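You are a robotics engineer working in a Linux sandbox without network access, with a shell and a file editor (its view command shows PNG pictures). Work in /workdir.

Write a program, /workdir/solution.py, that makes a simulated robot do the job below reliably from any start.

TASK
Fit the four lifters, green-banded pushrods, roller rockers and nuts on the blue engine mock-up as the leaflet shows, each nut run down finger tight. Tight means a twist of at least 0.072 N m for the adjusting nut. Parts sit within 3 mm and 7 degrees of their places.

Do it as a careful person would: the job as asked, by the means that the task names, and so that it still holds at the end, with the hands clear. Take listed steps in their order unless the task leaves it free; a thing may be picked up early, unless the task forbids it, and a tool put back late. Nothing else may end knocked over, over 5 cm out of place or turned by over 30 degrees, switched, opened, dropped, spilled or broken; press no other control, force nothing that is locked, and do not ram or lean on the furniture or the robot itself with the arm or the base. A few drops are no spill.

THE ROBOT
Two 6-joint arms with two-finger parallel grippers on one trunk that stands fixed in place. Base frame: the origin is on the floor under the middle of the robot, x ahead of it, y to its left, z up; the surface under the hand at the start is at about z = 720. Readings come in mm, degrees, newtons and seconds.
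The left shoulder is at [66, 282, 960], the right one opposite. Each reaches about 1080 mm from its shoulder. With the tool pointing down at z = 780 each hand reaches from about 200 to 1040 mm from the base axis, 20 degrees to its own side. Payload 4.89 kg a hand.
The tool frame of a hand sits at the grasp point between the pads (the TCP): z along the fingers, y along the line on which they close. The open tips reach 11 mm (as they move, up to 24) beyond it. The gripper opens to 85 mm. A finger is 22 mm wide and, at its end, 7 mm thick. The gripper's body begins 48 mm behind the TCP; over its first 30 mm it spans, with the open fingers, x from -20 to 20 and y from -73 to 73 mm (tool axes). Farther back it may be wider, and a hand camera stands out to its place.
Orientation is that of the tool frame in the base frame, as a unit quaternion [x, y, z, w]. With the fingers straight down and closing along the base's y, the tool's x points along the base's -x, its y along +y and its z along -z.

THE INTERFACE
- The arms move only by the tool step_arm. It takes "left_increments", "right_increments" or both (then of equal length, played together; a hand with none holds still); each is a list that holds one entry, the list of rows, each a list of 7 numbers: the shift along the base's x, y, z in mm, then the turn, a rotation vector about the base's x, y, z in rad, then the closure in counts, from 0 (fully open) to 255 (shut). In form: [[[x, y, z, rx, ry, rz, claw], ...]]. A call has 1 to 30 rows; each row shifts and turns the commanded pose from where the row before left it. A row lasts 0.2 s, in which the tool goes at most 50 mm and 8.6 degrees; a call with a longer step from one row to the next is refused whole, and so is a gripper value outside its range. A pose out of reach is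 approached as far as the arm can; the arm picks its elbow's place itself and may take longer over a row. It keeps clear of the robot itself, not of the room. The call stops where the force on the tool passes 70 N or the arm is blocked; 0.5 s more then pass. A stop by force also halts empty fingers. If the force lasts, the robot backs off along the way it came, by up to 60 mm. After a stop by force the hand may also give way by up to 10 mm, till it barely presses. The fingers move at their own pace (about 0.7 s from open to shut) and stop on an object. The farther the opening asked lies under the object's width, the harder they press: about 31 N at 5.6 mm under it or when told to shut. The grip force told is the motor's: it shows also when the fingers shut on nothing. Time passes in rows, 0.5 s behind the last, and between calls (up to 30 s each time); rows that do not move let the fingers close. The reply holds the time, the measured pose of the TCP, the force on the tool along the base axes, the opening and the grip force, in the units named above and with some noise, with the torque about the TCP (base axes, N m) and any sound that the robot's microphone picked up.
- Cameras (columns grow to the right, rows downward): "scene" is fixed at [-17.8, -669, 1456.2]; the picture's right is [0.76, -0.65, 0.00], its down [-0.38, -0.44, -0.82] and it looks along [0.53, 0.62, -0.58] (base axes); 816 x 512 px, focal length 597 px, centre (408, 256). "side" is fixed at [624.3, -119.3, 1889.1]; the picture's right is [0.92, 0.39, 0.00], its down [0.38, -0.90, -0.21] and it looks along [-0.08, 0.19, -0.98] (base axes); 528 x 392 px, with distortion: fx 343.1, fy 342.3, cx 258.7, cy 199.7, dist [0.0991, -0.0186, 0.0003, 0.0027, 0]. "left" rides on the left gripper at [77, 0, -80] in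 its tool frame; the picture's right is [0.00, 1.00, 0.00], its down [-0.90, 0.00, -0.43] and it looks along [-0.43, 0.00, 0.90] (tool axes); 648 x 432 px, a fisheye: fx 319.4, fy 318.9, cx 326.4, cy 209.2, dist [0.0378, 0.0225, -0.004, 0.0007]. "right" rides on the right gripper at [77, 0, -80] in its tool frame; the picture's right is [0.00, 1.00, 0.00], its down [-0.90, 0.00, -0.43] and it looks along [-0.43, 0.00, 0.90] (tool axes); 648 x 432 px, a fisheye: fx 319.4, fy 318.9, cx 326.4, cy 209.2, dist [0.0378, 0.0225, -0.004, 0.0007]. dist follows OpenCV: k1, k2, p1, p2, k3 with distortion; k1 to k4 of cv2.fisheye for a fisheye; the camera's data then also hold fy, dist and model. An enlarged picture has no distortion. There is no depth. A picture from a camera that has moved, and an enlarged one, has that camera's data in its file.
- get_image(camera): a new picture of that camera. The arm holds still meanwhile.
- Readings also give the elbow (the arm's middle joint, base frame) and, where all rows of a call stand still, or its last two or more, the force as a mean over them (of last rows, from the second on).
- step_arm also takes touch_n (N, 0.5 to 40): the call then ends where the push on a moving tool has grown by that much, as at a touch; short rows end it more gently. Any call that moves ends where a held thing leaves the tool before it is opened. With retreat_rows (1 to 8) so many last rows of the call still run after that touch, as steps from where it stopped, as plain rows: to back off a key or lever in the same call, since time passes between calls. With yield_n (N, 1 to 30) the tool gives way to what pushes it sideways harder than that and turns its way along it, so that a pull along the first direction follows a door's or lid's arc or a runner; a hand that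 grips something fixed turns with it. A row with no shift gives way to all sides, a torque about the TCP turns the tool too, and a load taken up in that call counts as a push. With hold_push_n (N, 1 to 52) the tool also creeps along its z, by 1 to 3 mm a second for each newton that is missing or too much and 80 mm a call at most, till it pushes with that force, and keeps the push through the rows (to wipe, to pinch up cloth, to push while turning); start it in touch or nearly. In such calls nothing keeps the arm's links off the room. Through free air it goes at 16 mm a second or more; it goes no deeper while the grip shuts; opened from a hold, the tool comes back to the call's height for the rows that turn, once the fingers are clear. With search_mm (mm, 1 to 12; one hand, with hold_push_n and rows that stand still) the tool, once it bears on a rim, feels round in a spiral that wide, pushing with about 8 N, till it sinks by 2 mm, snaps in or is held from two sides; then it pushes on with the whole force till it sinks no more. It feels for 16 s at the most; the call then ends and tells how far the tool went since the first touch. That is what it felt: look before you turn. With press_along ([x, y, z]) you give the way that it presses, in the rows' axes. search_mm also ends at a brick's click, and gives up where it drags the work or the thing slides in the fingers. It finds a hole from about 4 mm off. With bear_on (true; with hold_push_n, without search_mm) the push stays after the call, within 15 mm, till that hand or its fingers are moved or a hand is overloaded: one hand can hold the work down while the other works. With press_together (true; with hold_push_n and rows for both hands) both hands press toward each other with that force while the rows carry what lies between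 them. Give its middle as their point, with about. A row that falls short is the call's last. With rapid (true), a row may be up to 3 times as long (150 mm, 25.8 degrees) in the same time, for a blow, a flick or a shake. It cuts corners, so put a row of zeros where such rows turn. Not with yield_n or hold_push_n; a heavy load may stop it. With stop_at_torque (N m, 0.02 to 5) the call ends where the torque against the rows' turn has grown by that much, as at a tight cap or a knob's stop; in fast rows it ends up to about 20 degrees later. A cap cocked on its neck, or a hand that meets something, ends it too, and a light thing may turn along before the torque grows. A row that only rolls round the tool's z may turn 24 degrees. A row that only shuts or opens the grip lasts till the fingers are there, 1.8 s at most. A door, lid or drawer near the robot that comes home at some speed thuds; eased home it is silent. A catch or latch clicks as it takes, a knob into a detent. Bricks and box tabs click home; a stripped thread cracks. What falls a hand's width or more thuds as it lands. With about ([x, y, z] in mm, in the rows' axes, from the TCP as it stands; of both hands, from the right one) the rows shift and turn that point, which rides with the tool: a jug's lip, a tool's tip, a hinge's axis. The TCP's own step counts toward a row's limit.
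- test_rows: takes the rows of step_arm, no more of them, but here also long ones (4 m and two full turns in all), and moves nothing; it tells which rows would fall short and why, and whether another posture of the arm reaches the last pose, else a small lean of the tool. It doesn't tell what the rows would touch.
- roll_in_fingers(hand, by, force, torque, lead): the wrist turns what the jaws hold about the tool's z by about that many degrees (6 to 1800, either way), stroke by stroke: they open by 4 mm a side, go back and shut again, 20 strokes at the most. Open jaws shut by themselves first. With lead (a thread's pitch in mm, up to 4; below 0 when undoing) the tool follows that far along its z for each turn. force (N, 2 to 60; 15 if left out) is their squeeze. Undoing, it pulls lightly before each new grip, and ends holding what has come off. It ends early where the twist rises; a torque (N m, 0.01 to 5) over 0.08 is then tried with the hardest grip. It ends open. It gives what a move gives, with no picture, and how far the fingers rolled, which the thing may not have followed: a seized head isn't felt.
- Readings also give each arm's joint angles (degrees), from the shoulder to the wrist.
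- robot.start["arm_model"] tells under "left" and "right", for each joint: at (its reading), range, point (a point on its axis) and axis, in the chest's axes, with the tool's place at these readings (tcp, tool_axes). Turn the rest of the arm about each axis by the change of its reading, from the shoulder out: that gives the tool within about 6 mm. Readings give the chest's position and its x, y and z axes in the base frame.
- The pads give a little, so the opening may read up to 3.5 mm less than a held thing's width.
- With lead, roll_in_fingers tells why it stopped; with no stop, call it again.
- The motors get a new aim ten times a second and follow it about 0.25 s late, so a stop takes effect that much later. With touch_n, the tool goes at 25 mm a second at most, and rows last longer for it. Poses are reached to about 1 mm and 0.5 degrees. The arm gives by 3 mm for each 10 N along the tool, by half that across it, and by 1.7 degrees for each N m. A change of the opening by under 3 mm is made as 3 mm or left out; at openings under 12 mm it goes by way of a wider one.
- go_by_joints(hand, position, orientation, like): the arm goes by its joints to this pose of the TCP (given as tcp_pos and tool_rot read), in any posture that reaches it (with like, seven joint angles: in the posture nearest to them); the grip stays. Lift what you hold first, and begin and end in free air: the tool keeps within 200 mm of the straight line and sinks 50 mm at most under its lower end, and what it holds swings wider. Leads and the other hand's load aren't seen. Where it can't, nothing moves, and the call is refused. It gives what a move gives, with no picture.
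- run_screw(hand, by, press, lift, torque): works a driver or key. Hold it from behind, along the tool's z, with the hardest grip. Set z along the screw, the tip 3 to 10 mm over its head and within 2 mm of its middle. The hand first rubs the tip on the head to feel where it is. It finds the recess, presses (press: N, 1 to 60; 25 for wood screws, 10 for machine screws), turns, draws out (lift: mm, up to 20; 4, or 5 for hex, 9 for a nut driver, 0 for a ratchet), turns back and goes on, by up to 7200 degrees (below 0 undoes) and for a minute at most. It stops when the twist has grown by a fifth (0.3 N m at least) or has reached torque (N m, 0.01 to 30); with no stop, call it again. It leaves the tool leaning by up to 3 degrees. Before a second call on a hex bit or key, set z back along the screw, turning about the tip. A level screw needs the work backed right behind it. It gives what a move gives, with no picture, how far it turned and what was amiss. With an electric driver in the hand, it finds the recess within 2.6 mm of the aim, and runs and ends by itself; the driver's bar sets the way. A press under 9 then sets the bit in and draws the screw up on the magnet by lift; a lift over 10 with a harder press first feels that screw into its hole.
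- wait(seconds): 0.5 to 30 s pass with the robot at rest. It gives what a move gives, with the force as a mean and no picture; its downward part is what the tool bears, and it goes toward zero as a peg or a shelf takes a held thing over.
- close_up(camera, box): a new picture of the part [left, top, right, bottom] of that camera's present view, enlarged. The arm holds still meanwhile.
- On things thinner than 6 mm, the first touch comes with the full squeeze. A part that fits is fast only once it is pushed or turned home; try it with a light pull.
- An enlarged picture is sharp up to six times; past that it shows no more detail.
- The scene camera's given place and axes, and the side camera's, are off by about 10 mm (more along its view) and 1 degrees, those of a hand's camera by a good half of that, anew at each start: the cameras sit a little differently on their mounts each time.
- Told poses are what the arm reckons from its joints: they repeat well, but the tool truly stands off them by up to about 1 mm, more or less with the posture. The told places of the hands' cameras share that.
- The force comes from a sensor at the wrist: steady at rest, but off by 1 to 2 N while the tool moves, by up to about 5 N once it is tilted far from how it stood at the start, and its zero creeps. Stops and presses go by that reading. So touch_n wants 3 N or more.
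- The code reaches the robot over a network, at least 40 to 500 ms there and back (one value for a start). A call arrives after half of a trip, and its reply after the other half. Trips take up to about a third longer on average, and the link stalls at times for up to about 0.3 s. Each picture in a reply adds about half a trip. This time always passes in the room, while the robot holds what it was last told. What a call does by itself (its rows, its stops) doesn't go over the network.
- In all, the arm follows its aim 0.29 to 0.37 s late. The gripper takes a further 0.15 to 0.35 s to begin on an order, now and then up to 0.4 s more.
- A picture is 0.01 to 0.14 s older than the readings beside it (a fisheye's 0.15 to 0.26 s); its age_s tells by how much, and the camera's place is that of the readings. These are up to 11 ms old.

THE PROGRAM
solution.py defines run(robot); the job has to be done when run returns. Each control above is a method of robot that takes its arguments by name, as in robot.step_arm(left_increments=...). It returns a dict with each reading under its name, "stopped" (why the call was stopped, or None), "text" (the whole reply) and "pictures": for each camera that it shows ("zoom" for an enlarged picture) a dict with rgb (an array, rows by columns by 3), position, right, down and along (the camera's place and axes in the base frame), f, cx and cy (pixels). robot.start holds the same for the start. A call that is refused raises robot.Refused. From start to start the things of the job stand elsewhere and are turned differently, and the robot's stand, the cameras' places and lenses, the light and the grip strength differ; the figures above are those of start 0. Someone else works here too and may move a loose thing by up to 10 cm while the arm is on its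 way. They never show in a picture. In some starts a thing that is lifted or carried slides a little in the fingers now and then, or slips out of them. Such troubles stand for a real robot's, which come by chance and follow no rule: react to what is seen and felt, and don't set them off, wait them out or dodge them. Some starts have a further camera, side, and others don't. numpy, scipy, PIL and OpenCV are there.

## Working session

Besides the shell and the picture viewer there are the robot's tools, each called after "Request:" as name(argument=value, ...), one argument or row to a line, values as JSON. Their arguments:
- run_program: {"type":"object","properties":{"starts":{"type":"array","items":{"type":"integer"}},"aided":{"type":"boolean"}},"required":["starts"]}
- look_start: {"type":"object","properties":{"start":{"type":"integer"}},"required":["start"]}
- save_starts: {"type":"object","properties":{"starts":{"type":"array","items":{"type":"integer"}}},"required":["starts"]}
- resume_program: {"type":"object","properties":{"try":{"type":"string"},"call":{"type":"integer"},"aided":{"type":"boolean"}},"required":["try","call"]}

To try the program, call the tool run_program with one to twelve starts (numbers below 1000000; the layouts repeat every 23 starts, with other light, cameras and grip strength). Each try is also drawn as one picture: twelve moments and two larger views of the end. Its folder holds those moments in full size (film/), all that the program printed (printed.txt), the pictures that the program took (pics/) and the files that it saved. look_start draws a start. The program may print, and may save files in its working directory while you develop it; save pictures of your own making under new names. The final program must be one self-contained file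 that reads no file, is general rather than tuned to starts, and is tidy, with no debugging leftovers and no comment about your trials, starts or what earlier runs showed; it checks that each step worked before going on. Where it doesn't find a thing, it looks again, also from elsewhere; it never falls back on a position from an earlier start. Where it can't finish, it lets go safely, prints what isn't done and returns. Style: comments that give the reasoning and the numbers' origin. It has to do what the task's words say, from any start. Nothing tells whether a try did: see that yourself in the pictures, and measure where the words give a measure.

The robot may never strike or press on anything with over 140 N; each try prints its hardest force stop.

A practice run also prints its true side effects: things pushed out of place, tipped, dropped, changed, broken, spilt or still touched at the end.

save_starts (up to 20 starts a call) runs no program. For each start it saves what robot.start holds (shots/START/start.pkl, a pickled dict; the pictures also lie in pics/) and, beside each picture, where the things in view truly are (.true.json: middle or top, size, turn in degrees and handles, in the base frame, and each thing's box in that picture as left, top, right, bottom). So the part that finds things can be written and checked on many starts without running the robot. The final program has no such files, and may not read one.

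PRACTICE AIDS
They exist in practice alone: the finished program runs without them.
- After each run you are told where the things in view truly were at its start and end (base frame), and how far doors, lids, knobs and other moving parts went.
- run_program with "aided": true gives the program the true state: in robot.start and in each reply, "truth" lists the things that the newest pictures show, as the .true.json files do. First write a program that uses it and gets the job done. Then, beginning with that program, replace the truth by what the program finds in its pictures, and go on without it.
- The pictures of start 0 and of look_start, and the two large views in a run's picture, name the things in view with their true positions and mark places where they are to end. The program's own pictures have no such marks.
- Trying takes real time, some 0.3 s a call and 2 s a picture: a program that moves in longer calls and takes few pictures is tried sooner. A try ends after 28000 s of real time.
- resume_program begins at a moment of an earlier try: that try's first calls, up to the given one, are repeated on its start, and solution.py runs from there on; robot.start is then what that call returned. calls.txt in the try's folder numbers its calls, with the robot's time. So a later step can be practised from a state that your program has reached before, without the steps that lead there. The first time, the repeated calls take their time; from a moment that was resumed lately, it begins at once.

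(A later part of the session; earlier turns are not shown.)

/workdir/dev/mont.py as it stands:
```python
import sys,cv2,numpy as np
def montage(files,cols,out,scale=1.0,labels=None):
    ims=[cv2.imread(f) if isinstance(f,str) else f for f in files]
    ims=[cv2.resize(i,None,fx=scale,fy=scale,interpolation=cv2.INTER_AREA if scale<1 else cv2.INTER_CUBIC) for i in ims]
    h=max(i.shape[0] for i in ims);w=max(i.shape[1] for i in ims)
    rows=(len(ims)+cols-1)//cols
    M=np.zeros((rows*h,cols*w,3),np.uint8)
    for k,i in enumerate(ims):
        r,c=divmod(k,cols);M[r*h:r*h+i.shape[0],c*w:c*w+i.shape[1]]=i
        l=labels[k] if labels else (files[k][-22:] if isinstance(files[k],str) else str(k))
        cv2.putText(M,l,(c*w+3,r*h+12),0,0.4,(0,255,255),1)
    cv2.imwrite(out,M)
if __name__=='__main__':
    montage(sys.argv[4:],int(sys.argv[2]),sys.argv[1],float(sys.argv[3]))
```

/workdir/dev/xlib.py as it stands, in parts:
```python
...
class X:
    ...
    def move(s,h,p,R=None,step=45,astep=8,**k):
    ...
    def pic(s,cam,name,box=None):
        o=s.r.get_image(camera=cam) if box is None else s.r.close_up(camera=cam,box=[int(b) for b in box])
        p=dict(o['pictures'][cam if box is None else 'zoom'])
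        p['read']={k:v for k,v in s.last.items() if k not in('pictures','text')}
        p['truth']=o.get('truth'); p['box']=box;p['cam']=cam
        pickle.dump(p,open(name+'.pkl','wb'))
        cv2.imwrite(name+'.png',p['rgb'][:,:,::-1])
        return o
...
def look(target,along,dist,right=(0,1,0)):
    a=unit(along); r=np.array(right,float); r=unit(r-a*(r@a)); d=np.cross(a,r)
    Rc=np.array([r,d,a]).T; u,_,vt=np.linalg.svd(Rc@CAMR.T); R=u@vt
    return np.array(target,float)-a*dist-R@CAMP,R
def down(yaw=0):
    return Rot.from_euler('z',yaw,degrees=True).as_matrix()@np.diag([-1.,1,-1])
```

Request:
run_program(
  starts=[0],
  aided=true,
)

```text
start 0: the program ran to its end; ended at 18 s after 19 calls; force stops 0; side effects: none; picture: runs/004_start0/film.png
truly, at the start (base frame, mm): solid lifter middle [396.0, 212.0, 731.0], turned -102.0 degrees; green-banded pushrod middle [620.0, 316.0, 809.0], turned -93.0 degrees; roller rocker middle [611.0, -148.0, 741.0], turned 92.0 degrees; solid lifter middle [362.0, 354.0, 745.0], turned 62.0 degrees; green-banded pushrod middle [615.0, 220.0, 809.0], turned -93.0 degrees; roller rocker middle [480.0, -376.0, 739.0], turned 15.0 degrees; solid lifter middle [586.0, 353.0, 745.0], turned 37.0 degrees; green-banded pushrod middle [685.0, 313.0, 809.0], turned -93.0 degrees; roller rocker middle [706.0, -55.0, 739.0], turned 163.0 degrees; solid lifter middle [439.0, 310.0, 745.0], turned -71.0 degrees; green-banded pushrod middle [682.0, 265.0, 809.0], turned -93.0 degrees; roller rocker middle [713.0, -161.0, 739.0], turned 137.0 degrees; adjusting nut middle [382.0, -144.0, 728.0], turned -13.0 degrees; adjusting nut middle [697.0, -304.0, 728.0], turned -57.0 degrees; adjusting nut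 middle [416.0, -310.0, 740.0], turned -107.0 degrees; adjusting nut middle [650.0, -342.0, 728.0], turned -44.0 degrees
truly, at the end (base frame, mm): solid lifter middle [396.0, 212.0, 731.0], turned -102.0 degrees; green-banded pushrod middle [620.0, 316.0, 809.0], turned -93.0 degrees; roller rocker middle [611.0, -148.0, 741.0], turned 92.0 degrees; solid lifter middle [362.0, 354.0, 745.0], turned 62.0 degrees; green-banded pushrod middle [615.0, 220.0, 809.0], turned -93.0 degrees; roller rocker middle [480.0, -376.0, 739.0], turned 15.0 degrees; solid lifter middle [586.0, 353.0, 745.0], turned 37.0 degrees; green-banded pushrod middle [685.0, 313.0, 809.0], turned -93.0 degrees; roller rocker middle [706.0, -55.0, 739.0], turned 163.0 degrees; solid lifter middle [439.0, 310.0, 745.0], turned -71.0 degrees; green-banded pushrod middle [682.0, 265.0, 809.0], turned -93.0 degrees; roller rocker middle [713.0, -161.0, 739.0], turned 137.0 degrees; adjusting nut middle [382.0, -144.0, 728.0], turned -13.0 degrees; adjusting nut middle [697.0, -304.0, 728.0], turned -57.0 degrees; adjusting nut middle [416.0, -310.0, 740.0], turned -107.0 degrees; adjusting nut middle [650.0, -342.0, 728.0], turned -44.0 degrees
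': [18.0, 16.0, 42.0], 'yaw': -13.0, 'tilt': 90, 'foot_top_z': [720.0, 736.0]}, {'name': 'adjusting nut', 'centre': [697.0, -304.0, 728.0], 'size': [18.0, 16.0, 42.0], 'yaw': -57.0, 'tilt': 90, 'foot_top_z': [720.0, 736.0]}, {'name': 'adjusting nut', 'centre': [416.0, -310.0, 740.0], 'size': [18.0, 16.0, 42.0], 'yaw': -107.0, 'tilt': 90, 'foot_top_z': [732.0, 748.0]}, {'name': 'adjusting nut', 'centre': [650.0, -342.0, 728.0], 'size': [18.0, 16.0, 42.0], 'yaw': -44.0, 'tilt': 90, 'foot_top_z': [720.0, 736.0]}]
clock: 1.2
left_tcp_pos: [539.2, 307.2, 1113.8]
left_tool_rot: [0.0, 1.0, -0.001, -0.001]
left_ft_force: [0.1, -0.2, -0.3]
left_ft_torque: [0.04, 0.01, 0.02]
left_finger_gap: 85.3
left_gripper_force: 0.2
left_joint angles: [-2.6, -2.3, 0.0, 96.5, 94.1, 89.9, -2.6]
left_elbow: [43.0, 411.9, 1384.9]
right_tcp_pos: [500.2, -99.8, 1199.6]
right_tool_rot: [0.001, 1.0, 0.002, 0.0]
right_ft_force: [0.1, 0.1, -0.3]
right_ft_torque: [-0.03, 0.02, -0.02]
right_finger_gap: 85.3
right_gripper_force: 0.0
right_joint angles: [21.7, 5.3, 0.0, 76.2, 81.6, 89.8, 21.7]
right_elbow: [94.1, -399.0, 1383.0]
right joints allow a turn about the tool's z of: [150.0, -190.0]
chest position: [0.3, 0.1, 960.0]
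chest axes: [[1.0, 0.0, -0.0001], [0.0, 1.0, -0.0001], [0.0001, 0.0001, 1.0]] dict_keys([])
clock: 4.8
left_tcp_pos: [499.5, 450.5, 1200.4]
left_tool_rot: [0.0, 1.0, -0.001, -0.001]
left_ft_force: [0.7, 0.0, -0.7]
left_ft_torque: [0.01, 0.1, 0.0]
left_finger_gap: 85.3
left_gripper_force: 0.1
left_joint angles: [-21.7, -9.1, 0.0, 89.8, 80.7, 90.0, -21.6]
left_elbow: [0.1, 388.9, 1380.1]
right_tcp_pos: [619.5, 60.4, 1196.8]
right_tool_rot: [0.0, 0.971, -0.001, 0.238]
right_ft_force: [-0.9, -0.8, -0.6]
right_ft_torque: [0.1, -0.22, 0.05]
right_finger_gap: 85.3
right_gripper_force: 0.1
right_joint angles: [35.3, 22.0, 0.0, 65.3, 110.2, 105.6, 32.0]
right_elbow: [186.0, -322.0, 1354.1]
right joints allow a turn about the tool's z of: [140.0, -200.0]
chest position: [0.3, 0.2, 960.0]
chest axes: [[1.0, 0.0001, -0.0001], [-0.0001, 1.0, -0.0002], [0.0001, 0.0002, 1.0]]
taken dict_keys(['stopped', 'text', 'taken', 'truth', 'pictures'])
3.69 times; it has an f, cx and cy of its own {'position': array([ 513.8,   59.5, 1231.5]), 'right': array([-8.0e-04,  1.0e+00, -3.5e-03]), 'down': array([0.5996, 0.0033, 0.8003]), 'along': array([ 0.8003, -0.0014, -0.5996]), 'f': 1177.3, 'cx': -105.9, 'cy': 108.4, 'age_s': 0.181, 'rgb': (648, 648, 3)}
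1.94 times; it has an f, cx and cy of its own
```

```bash
cd /workdir; ls runs/004_start0 runs/004_start0/*/ ; cat runs/004_start0/calls.txt | cut -c1-200; cd runs/004_start0; python3 ../../dev/mont.py ../../tmp/a.png 3 1 leaf0.png leaf1.png leaf2.png leaf3.png leaf4.png leaf5.png; python3 -c "
import cv2
i=cv2.imread('../../tmp/a.png');cv2.imwrite('../../tmp/a.png',i[::-1,::-1])";  python3 ../../dev/mont.py ../../tmp/b.png 3 1 top.png front.png side.png topz.png frontz.png sidez.png
```

```text
runs/004_start0:
calls.txt
film
film.png
front.pkl
front.png
frontz.pkl
frontz.png
leaf.pkl
leaf.png
leaf0.pkl
leaf0.png
leaf1.pkl
leaf1.png
leaf2.pkl
leaf2.png
leaf3.pkl
leaf3.png
leaf4.pkl
leaf4.png
leaf5.pkl
leaf5.png
pics
printed.txt
side.pkl
side.png
sidez.pkl
sidez.png
solution.py
top.pkl
top.png
topz.pkl
topz.png

runs/004_start0/film/:
00_0s.png
01_0s.png
02_5s.png
03_5s.png
04_5s.png
05_10s.png
06_10s.png
07_17s.png
08_17s.png
09_17s.png
10_18s.png
11_18s.png

runs/004_start0/pics/:
000_left.json
000_left.png
000_right.json
000_right.png
000_scene.json
000_scene.png
000_side.json
000_side.png
004_right.json
004_right.png
006_zoom.json
006_zoom.png
007_zoom.json
007_zoom.png
008_zoom.json
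008_zoom.png
009_zoom.json
009_zoom.png
010_zoom.json
010_zoom.png
011_zoom.json
011_zoom.png
014_right.json
014_right.png
015_zoom.json
015_zoom.png
017_right.json
017_right.png
018_zoom.json
018_zoom.png
021_right.json
021_right.png
022_zoom.json
022_zoom.png
1 1.2 s step_arm
2 2.8 s step_arm
3 4.8 s step_arm
4 5.0 s get_image
5 5.4 s close_up
6 5.9 s close_up
7 6.3 s close_up
8 6.7 s close_up
9 7.1 s close_up
10 7.5 s close_up
11 10.1 s step_arm
12 10.3 s get_image
13 10.7 s close_up
14 12.9 s step_arm
15 13.2 s get_image
16 13.6 s close_up
17 17.0 s step_arm
18 17.2 s get_image
19 17.6 s close_up
```

View /workdir/tmp/a.png

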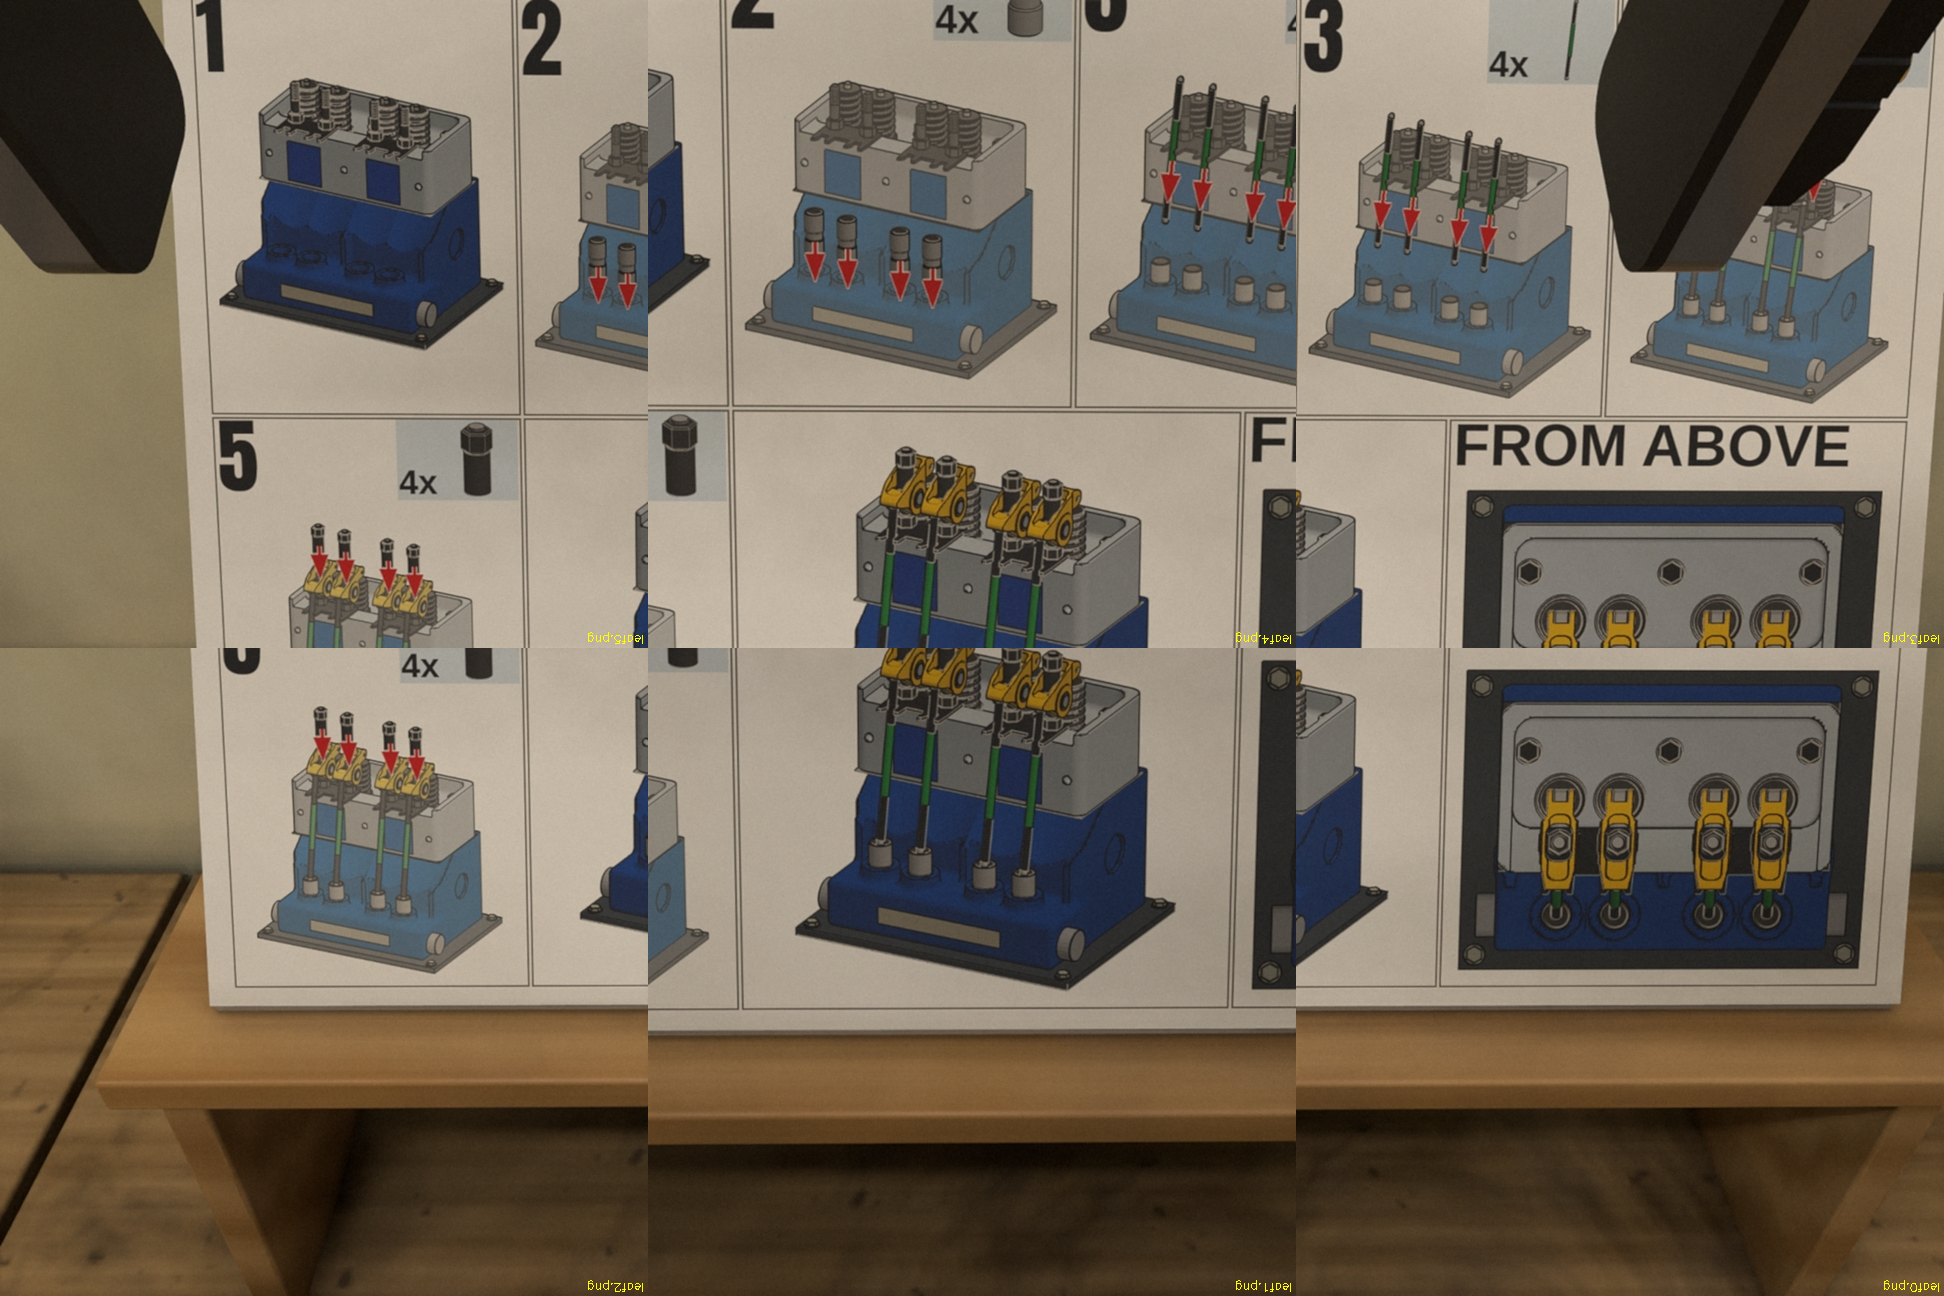

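View /workdir/tmp/b.png

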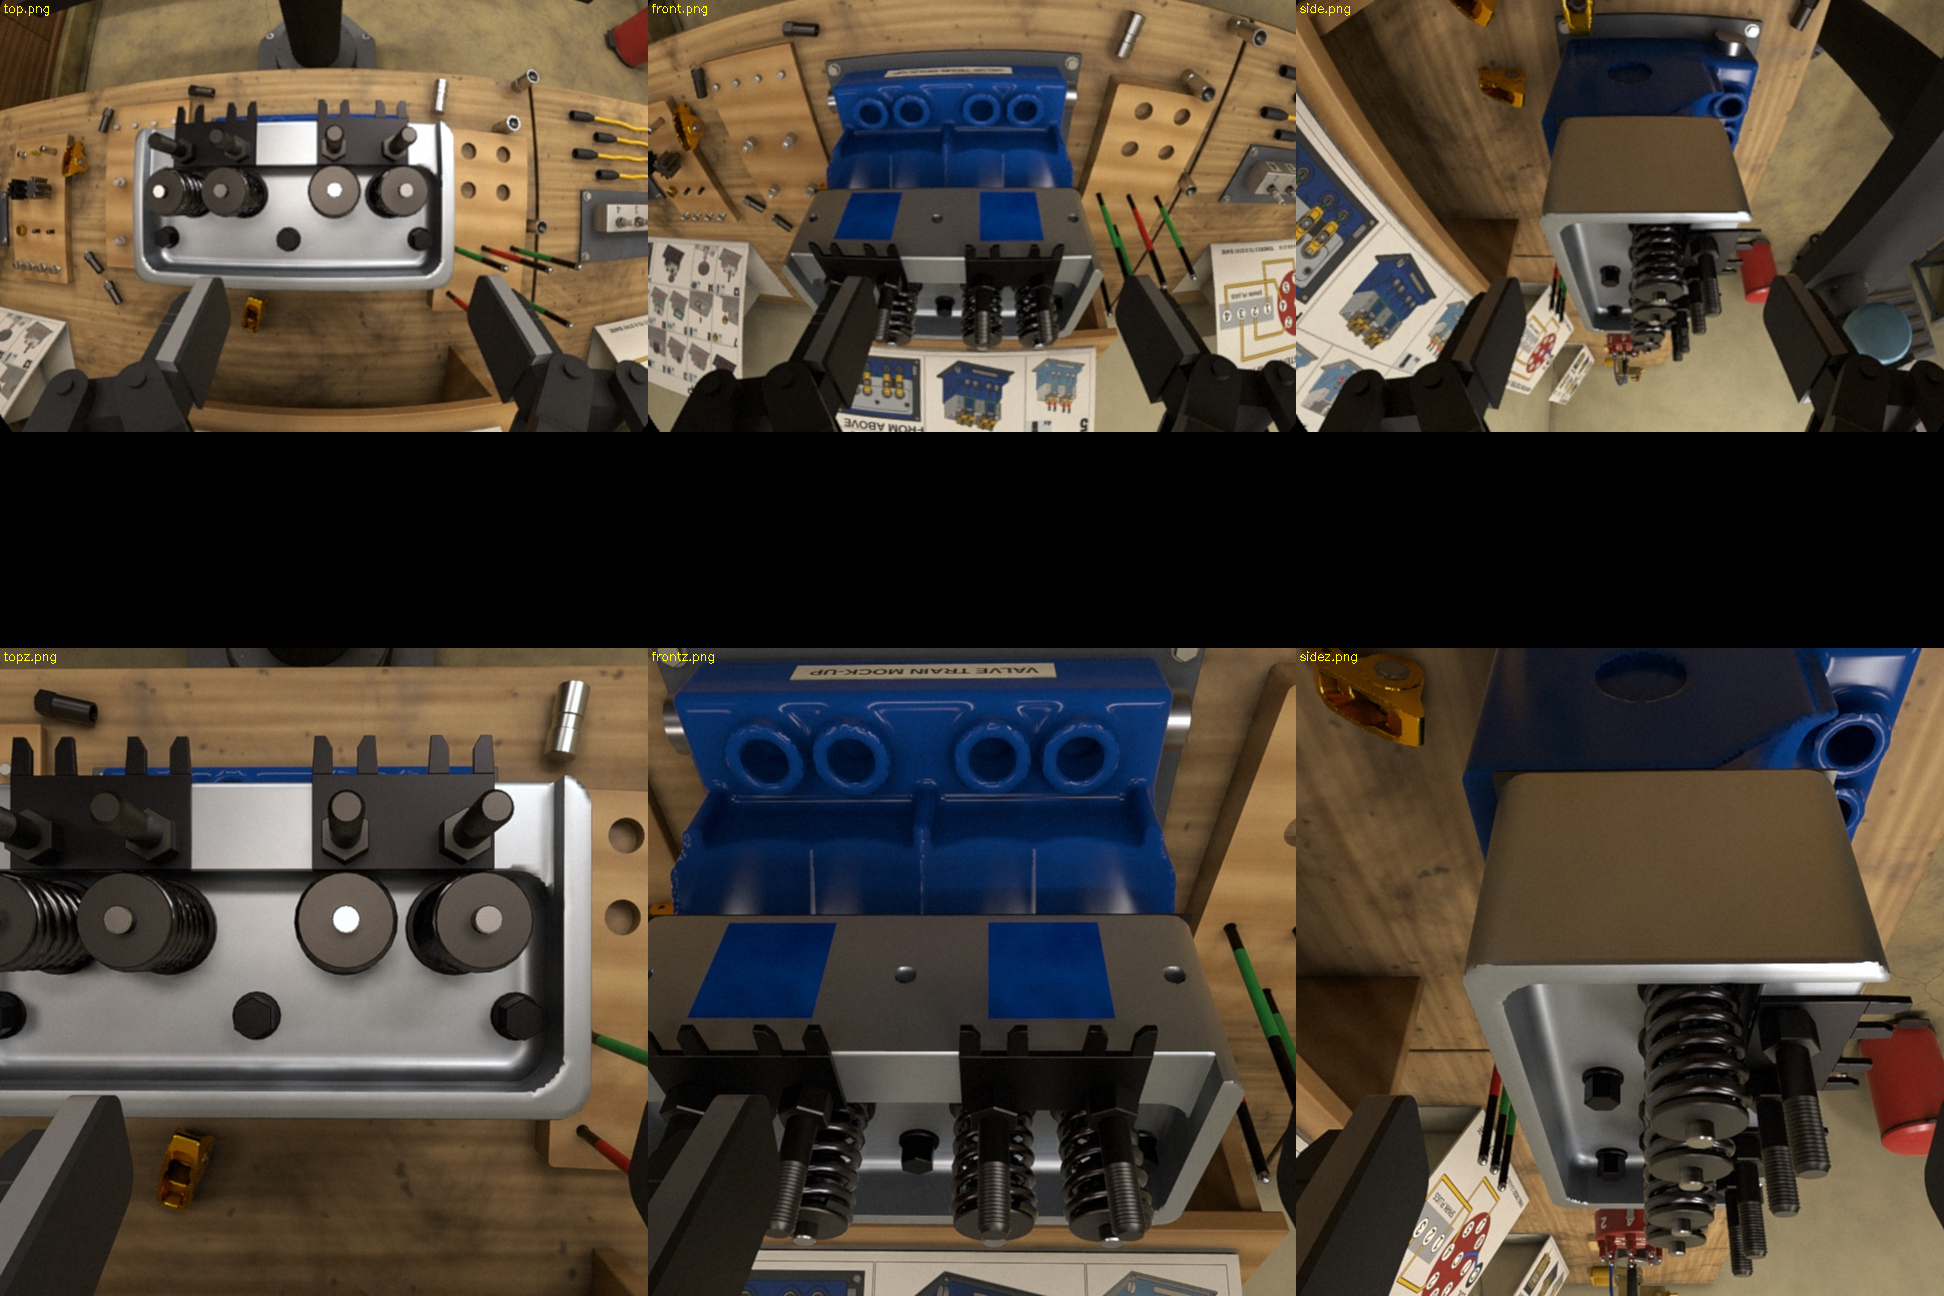

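View /workdir/runs/004_start0/film.png

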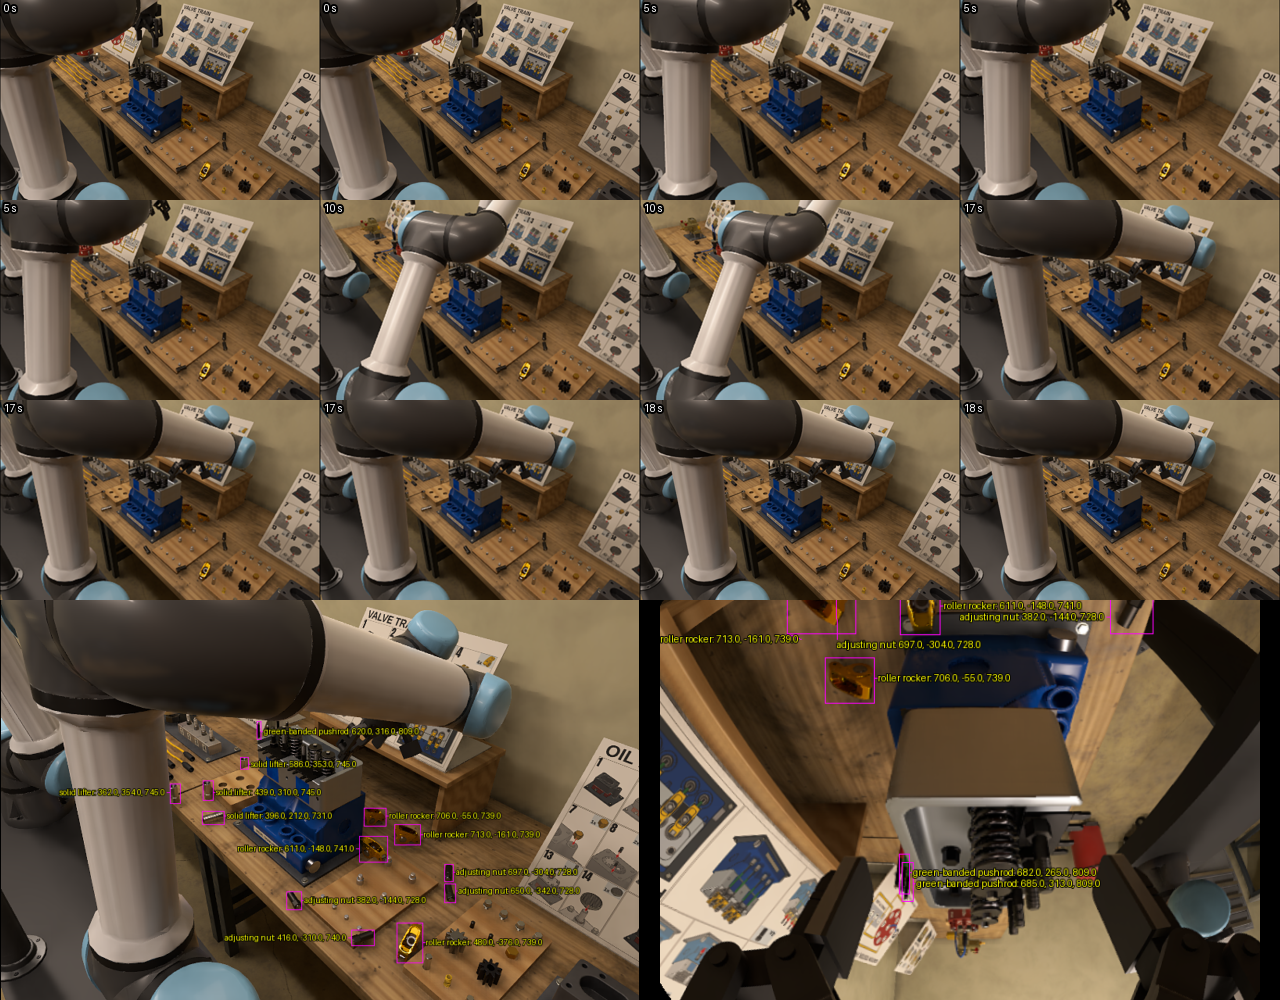

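```bash
cd /workdir; cat > dev/cam0.py <<'E'
import numpy as np, cv2, pickle
def load(f): return pickle.load(open(f,'rb'))
def ray(p,u,v):
    if p.get('model')=='fisheye':
        K=np.array([[p['f'],0,p['cx']],[0,p['fy'],p['cy']],[0,0,1]])
        x,y=cv2.fisheye.undistortPoints(np.array([[[u,v]]],float),K,np.array(p['dist']))[0,0]
    else: x,y=(u-p['cx'])/p['f'],(v-p['cy'])/p['f']
    d=p['right']*x+p['down']*y+p['along']; return p['position'],d/np.linalg.norm(d)
def tri(rays):
    A=sum(np.eye(3)-np.outer(d,d) for o,d in rays); b=sum((np.eye(3)-np.outer(d,d))@o for o,d in rays)
    X=np.linalg.solve(A,b); return X.round(1),[round(np.linalg.norm(np.cross(X-o,d)),1) for o,d in rays]
E
python3 - <<'E'
import sys;sys.path.insert(0,'dev')
from cam0 import *
d='runs/004_start0/'
t,f,s=[load(d+n+'.pkl') for n in('topz','frontz','sidez')]
print({k:v for k,v in t.items() if k not in('rgb','truth')})
print('stud',tri([ray(t,346,158),ray(f,994,585)]))
print('fork',tri([ray(t,322,88),ray(f,970-648,377)]))
print('stud',tri([ray(t,346,158),ray(f,994-648,585)]))
for n in ['leaf0','leaf1','leaf4']:
    p=load(d+n+'.pkl');print(p['box'],p['f'],p['cx'],p['cy'],p['along'])
E
```

```text
{'position': array([ 558.5,   58. , 1180.7]), 'right': array([-0.0035,  1.    ,  0.0048]), 'down': array([1.    , 0.0035, 0.0025]), 'along': array([ 0.0025,  0.0048, -1.    ]), 'f': 618.5, 'cx': 329.8, 'cy': 308.0, 'age_s': 0.17, 'read': {'stopped': None, 'clock': 10.1, 'left_tcp_pos': [499.7, 449.9, 1200.4], 'left_tool_rot': [0.0, 1.0, -0.001, 0.0], 'left_ft_force': [0.5, -0.7, -0.2], 'left_ft_torque': [0.09, 0.07, 0.01], 'left_finger_gap': 85.3, 'left_gripper_force': 0.0, 'left_joint angles': [-21.6, -9.0, 0.0, 89.8, 80.7, 89.9, -21.6], 'left_elbow': [0.1, 388.9, 1380.1], 'right_tcp_pos': [594.8, 59.1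, 1075.3], 'right_tool_rot': [-0.002, 0.976, 0.002, -0.219], 'right_ft_force': [1.3, 0.1, 0.2], 'right_ft_torque': [-0.02, 0.22, 0.01], 'right_finger_gap': 85.3, 'right_gripper_force': 0.0, 'right_joint angles': [27.2, 47.0, 0.0, 30.8, 55.1, 78.6, 24.7], 'right_elbow': [332.8, -272.0, 1249.8], "right joints allow a turn about the tool's z of": [150.0, -200.0], 'chest position': [0.4, 0.0, 960.0], 'chest axes': [[1.0, 0.0, -0.0001], [0.0, 1.0, 0.0], [0.0001, 0.0, 1.0]], 'truth': [{'name': 'solid lifter', 'centre': [396.0, 212.0, 731.0], 'size': [22.0, 22.0, 50.0], 'yaw': -102.0, 'tilt': 90, 'foot_top_z': [716.0, 746.0]}, {'name': 'green-banded pushrod', 'centre': [620.0, 316.0, 809.0], 'size': [8.0, 8.0, 169.0], 'yaw': -93.0, 'tilt': 2, 'foot_top_z': [724.0, 893.0]}, {'name': 'roller rocker', 'centre': [611.0, -148.0, 741.0], 'size': [73.0, 26.0, 46.0], 'yaw': 92.0, 'tilt': 26, 'foot_top_z': [705.0, 778.0]}, {'name': 'solid lifter', 'centre': [362.0, 354.0, 745.0], 'size': [22.0, 22.0, 50.0], 'yaw': 62.0, 'tilt': 0, 'foot_top_z': [720.0, 770.0]}, {'name': 'green-banded pushrod', 'centre': [615.0, 220.0, 809.0], 'size': [8.0, 8.0, 169.0], 'yaw': -93.0, 'tilt': 2, 'foot_top_z': [724.0, 893.0]}, {'name': 'roller rocker', 'centre': [480.0, -376.0, 739.0], 'size': [73.0, 26.0, 46.0], 'yaw': 15.0, 'tilt': 45, 'foot_top_z': [697.0, 781.0]}, {'name': 'solid lifter', 'centre': [586.0, 353.0, 745.0], 'size': [22.0, 22.0, 50.0], 'yaw': 37.0, 'tilt': 0, 'foot_top_z': [720.0, 770.0]}, {'name': 'green-banded pushrod', 'centre': [685.0, 313.0, 809.0], 'size': [8.0, 8.0, 169.0], 'yaw': -93.0, 'tilt': 2, 'foot_top_z': [724.0, 893.0]}, {'name': 'roller rocker', 'centre': [706.0, -55.0, 739.0], 'size': [73.0, 26.0, 46.0], 'yaw': 163.0, 'tilt': 45, 'foot_top_z': [697.0, 781.0]}, {'name': 'solid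 lifter', 'centre': [439.0, 310.0, 745.0], 'size': [22.0, 22.0, 50.0], 'yaw': -71.0, 'tilt': 0, 'foot_top_z': [720.0, 770.0]}, {'name': 'green-banded pushrod', 'centre': [682.0, 265.0, 809.0], 'size': [8.0, 8.0, 169.0], 'yaw': -93.0, 'tilt': 2, 'foot_top_z': [724.0, 893.0]}, {'name': 'roller rocker', 'centre': [713.0, -161.0, 739.0], 'size': [73.0, 26.0, 46.0], 'yaw': 137.0, 'tilt': 45, 'foot_top_z': [697.0, 781.0]}, {'name': 'adjusting nut', 'centre': [382.0, -144.0, 728.0], 'size': [18.0, 16.0, 42.0], 'yaw': -13.0, 'tilt': 90, 'foot_top_z': [720.0, 736.0]}, {'name': 'adjusting nut', 'centre': [697.0, -304.0, 728.0], 'size': [18.0, 16.0, 42.0], 'yaw': -57.0, 'tilt': 90, 'foot_top_z': [720.0, 736.0]}, {'name': 'adjusting nut', 'centre': [416.0, -310.0, 740.0], 'size': [18.0, 16.0, 42.0], 'yaw': -107.0, 'tilt': 90, 'foot_top_z': [732.0, 748.0]}, {'name': 'adjusting nut', 'centre': [650.0, -342.0, 728.0], 'size': [18.0, 16.0, 42.0], 'yaw': -44.0, 'tilt': 90, 'foot_top_z': [720.0, 736.0]}]}, 'box': [174, 106, 474, 326], 'cam': 'right'}
stud (array([ 467.1,  116. , 1023.4]), [np.float64(74.3), np.float64(74.3)])
fork (array([475.8,  56.2, 946.4]), [np.float64(0.3), np.float64(0.3)])
stud (array([515.1,  63.9, 999.8]), [np.float64(0.5), np.float64(0.5)])
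[155, 90, 305, 210] 1186.9 727.4 575.7 [ 0.8004 -0.0013 -0.5995]
[255, 90, 405, 210] 1300.8 307.8 580.4 [ 0.8003 -0.0014 -0.5996]
[255, 200, 405, 320] 1307.9 307.8 103.2 [ 0.8003 -0.0014 -0.5996]
```

```bash
cd /workdir; cat > dev/e2.py <<'E'
def zb(x,h,name,half):
    x.pic(h,name,[326-half,209-half,326+half,209+half])
def run(robot):
    x=X(robot)
    x.move('left',[500,550,1200],down())
    x.move('right',[470,-50,1200],down())
    k=0
    for y,yaw in ((-520,0),(-380,40),(-250,-30),(-120,20),(20,-20),(150,10)):
        for cx in ((450,650) if k%4==0 else (650,450)):
            r=Rot.from_euler('z',yaw,degrees=True).apply([0,1,0])
            x.move('right',*look([cx+10,y,720],[0.08,0,-1],480,r))
            x.pic('right',f'r_s{k:02d}'); zb(x,'right',f'r_sz{k:02d}',130); k+=1
    # engine
    for i,(tg,al,d,r) in enumerate([([520,40,980],[0,0,-1],250,(0,1,0)),([520,40,980],[.5,.3,-.8],270,(0,1,0)),([520,40,980],[.5,-.3,-.8],270,(0,1,0)),
         ([500,40,950],[1,0,-.3],300,(0,1,0)),([470,40,800],[1,0,-.5],280,(0,1,0)),([470,40,800],[.6,.3,-.8],300,(0,1,0)),([470,40,800],[.6,-.3,-.8],300,(0,1,0)),([470,40,800],[.2,0,-1],360,(0,1,0))]):
        x.move('right',*look(tg,al,d,r)); zb(x,'right',f'r_e{i}',130)
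    x.move('right',[400,-150,1100],down(45))
    x.move('right',*look([540,0,900],[0,1,-.45],380,(-1,0,0))); zb(x,'right','r_e8',130); x.pic('right','r_e9')
    x.move('right',*look([540,0,800],[0,1,-.7],400,(-1,0,0))); zb(x,'right','r_e10',130)
    x.move('right',[450,-350,1000],down(0))
    for i,(az,el) in enumerate([(0,90),(0,45),(45,40),(90,40),(135,45),(0,65),(-45,45),(-90,45),(-135,45)]):
        a=np.radians(az);e=np.radians(el)
        x.move('right',*look([480,-376,739],[np.cos(a)*np.cos(e),np.sin(a)*np.cos(e),-np.sin(e)],230,(-np.sin(a),np.cos(a),0))); zb(x,'right',f'r_k{i}',60)
    x.move('right',[380,-200,950],down(0))
    for i,(az,el) in enumerate([(0,85),(0,35),(60,35)]):
        a=np.radians(az);e=np.radians(el)
        x.move('right',*look([382,-144,728],[np.cos(a)*np.cos(e),np.sin(a)*np.cos(e),-np.sin(e)],190,(-np.sin(a),np.cos(a),0))); zb(x,'right',f'r_n{i}',50)
    x.move('right',[400,-400,1100],down(0))
    x.move('left',[400,330,1050],down(0))
    for n,tg,vs in (('a',[362,354,745],[(0,88),(0,30)]),('b',[396,212,731],[(0,80),(0,35),(-70,40)])):
      for i,(az,el) in enumerate(vs):
        a=np.radians(az);e=np.radians(el)
        x.move('left',*look(tg,[np.cos(a)*np.cos(e),np.sin(a)*np.cos(e),-np.sin(e)],215,(-np.sin(a),np.cos(a),0))); zb(x,'left',f'l_{n}{i}',50)
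    x.move('left',*look([620,268,815],[1,0,-.6],270)); zb(x,'left','l_r0',120)
    x.move('left',*look([620,316,890],[1,0,-.6],190)); zb(x,'left','l_r1',50)
E
cat dev/xlib.py dev/e2.py > solution.py
```

```text
(no output)
```

Request:
run_program(
  starts=[0],
  aided=true,
)

```text
start 0: the program ran to its end; ended at 125 s after 102 calls; force stops 0; side effects: none; picture: runs/005_start0/film.png
truly, at the start (base frame, mm): solid lifter middle [396.0, 212.0, 731.0], turned -102.0 degrees; green-banded pushrod middle [620.0, 316.0, 809.0], turned -93.0 degrees; roller rocker middle [611.0, -148.0, 741.0], turned 92.0 degrees; solid lifter middle [362.0, 354.0, 745.0], turned 62.0 degrees; green-banded pushrod middle [615.0, 220.0, 809.0], turned -93.0 degrees; roller rocker middle [480.0, -376.0, 739.0], turned 15.0 degrees; solid lifter middle [586.0, 353.0, 745.0], turned 37.0 degrees; green-banded pushrod middle [685.0, 313.0, 809.0], turned -93.0 degrees; roller rocker middle [706.0, -55.0, 739.0], turned 163.0 degrees; solid lifter middle [439.0, 310.0, 745.0], turned -71.0 degrees; green-banded pushrod middle [682.0, 265.0, 809.0], turned -93.0 degrees; roller rocker middle [713.0, -161.0, 739.0], turned 137.0 degrees; adjusting nut middle [382.0, -144.0, 728.0], turned -13.0 degrees; adjusting nut middle [697.0, -304.0, 728.0], turned -57.0 degrees; adjusting nut middle [416.0, -310.0, 740.0], turned -107.0 degrees; adjusting nut middle [650.0, -342.0, 728.0], turned -44.0 degrees
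truly, at the end (base frame, mm): solid lifter middle [396.0, 212.0, 731.0], turned -102.0 degrees; green-banded pushrod middle [620.0, 316.0, 809.0], turned -93.0 degrees; roller rocker middle [611.0, -148.0, 741.0], turned 92.0 degrees; solid lifter middle [362.0, 354.0, 745.0], turned 62.0 degrees; green-banded pushrod middle [615.0, 220.0, 809.0], turned -93.0 degrees; roller rocker middle [480.0, -376.0, 739.0], turned 15.0 degrees; solid lifter middle [586.0, 353.0, 745.0], turned 37.0 degrees; green-banded pushrod middle [685.0, 313.0, 809.0], turned -93.0 degrees; roller rocker middle [706.0, -55.0, 739.0], turned 163.0 degrees; solid lifter middle [439.0, 310.0, 745.0], turned -71.0 degrees; green-banded pushrod middle [682.0, 265.0, 809.0], turned -93.0 degrees; roller rocker middle [713.0, -161.0, 739.0], turned 137.0 degrees; adjusting nut middle [382.0, -144.0, 728.0], turned -13.0 degrees; adjusting nut middle [697.0, -304.0, 728.0], turned -57.0 degrees; adjusting nut middle [416.0, -310.0, 740.0], turned -107.0 degrees; adjusting nut middle [650.0, -342.0, 728.0], turned -44.0 degrees
```

```bash
cd /workdir; cd runs/005_start0; cat printed.txt; python3 ../../dev/mont.py ../../tmp/a.png 3 0.9 r_k?.png;  python3 ../../dev/mont.py ../../tmp/b.png 4 0.7 r_n?.png l_a?.png l_b?.png l_r?.png
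```

```text
(no output)
```

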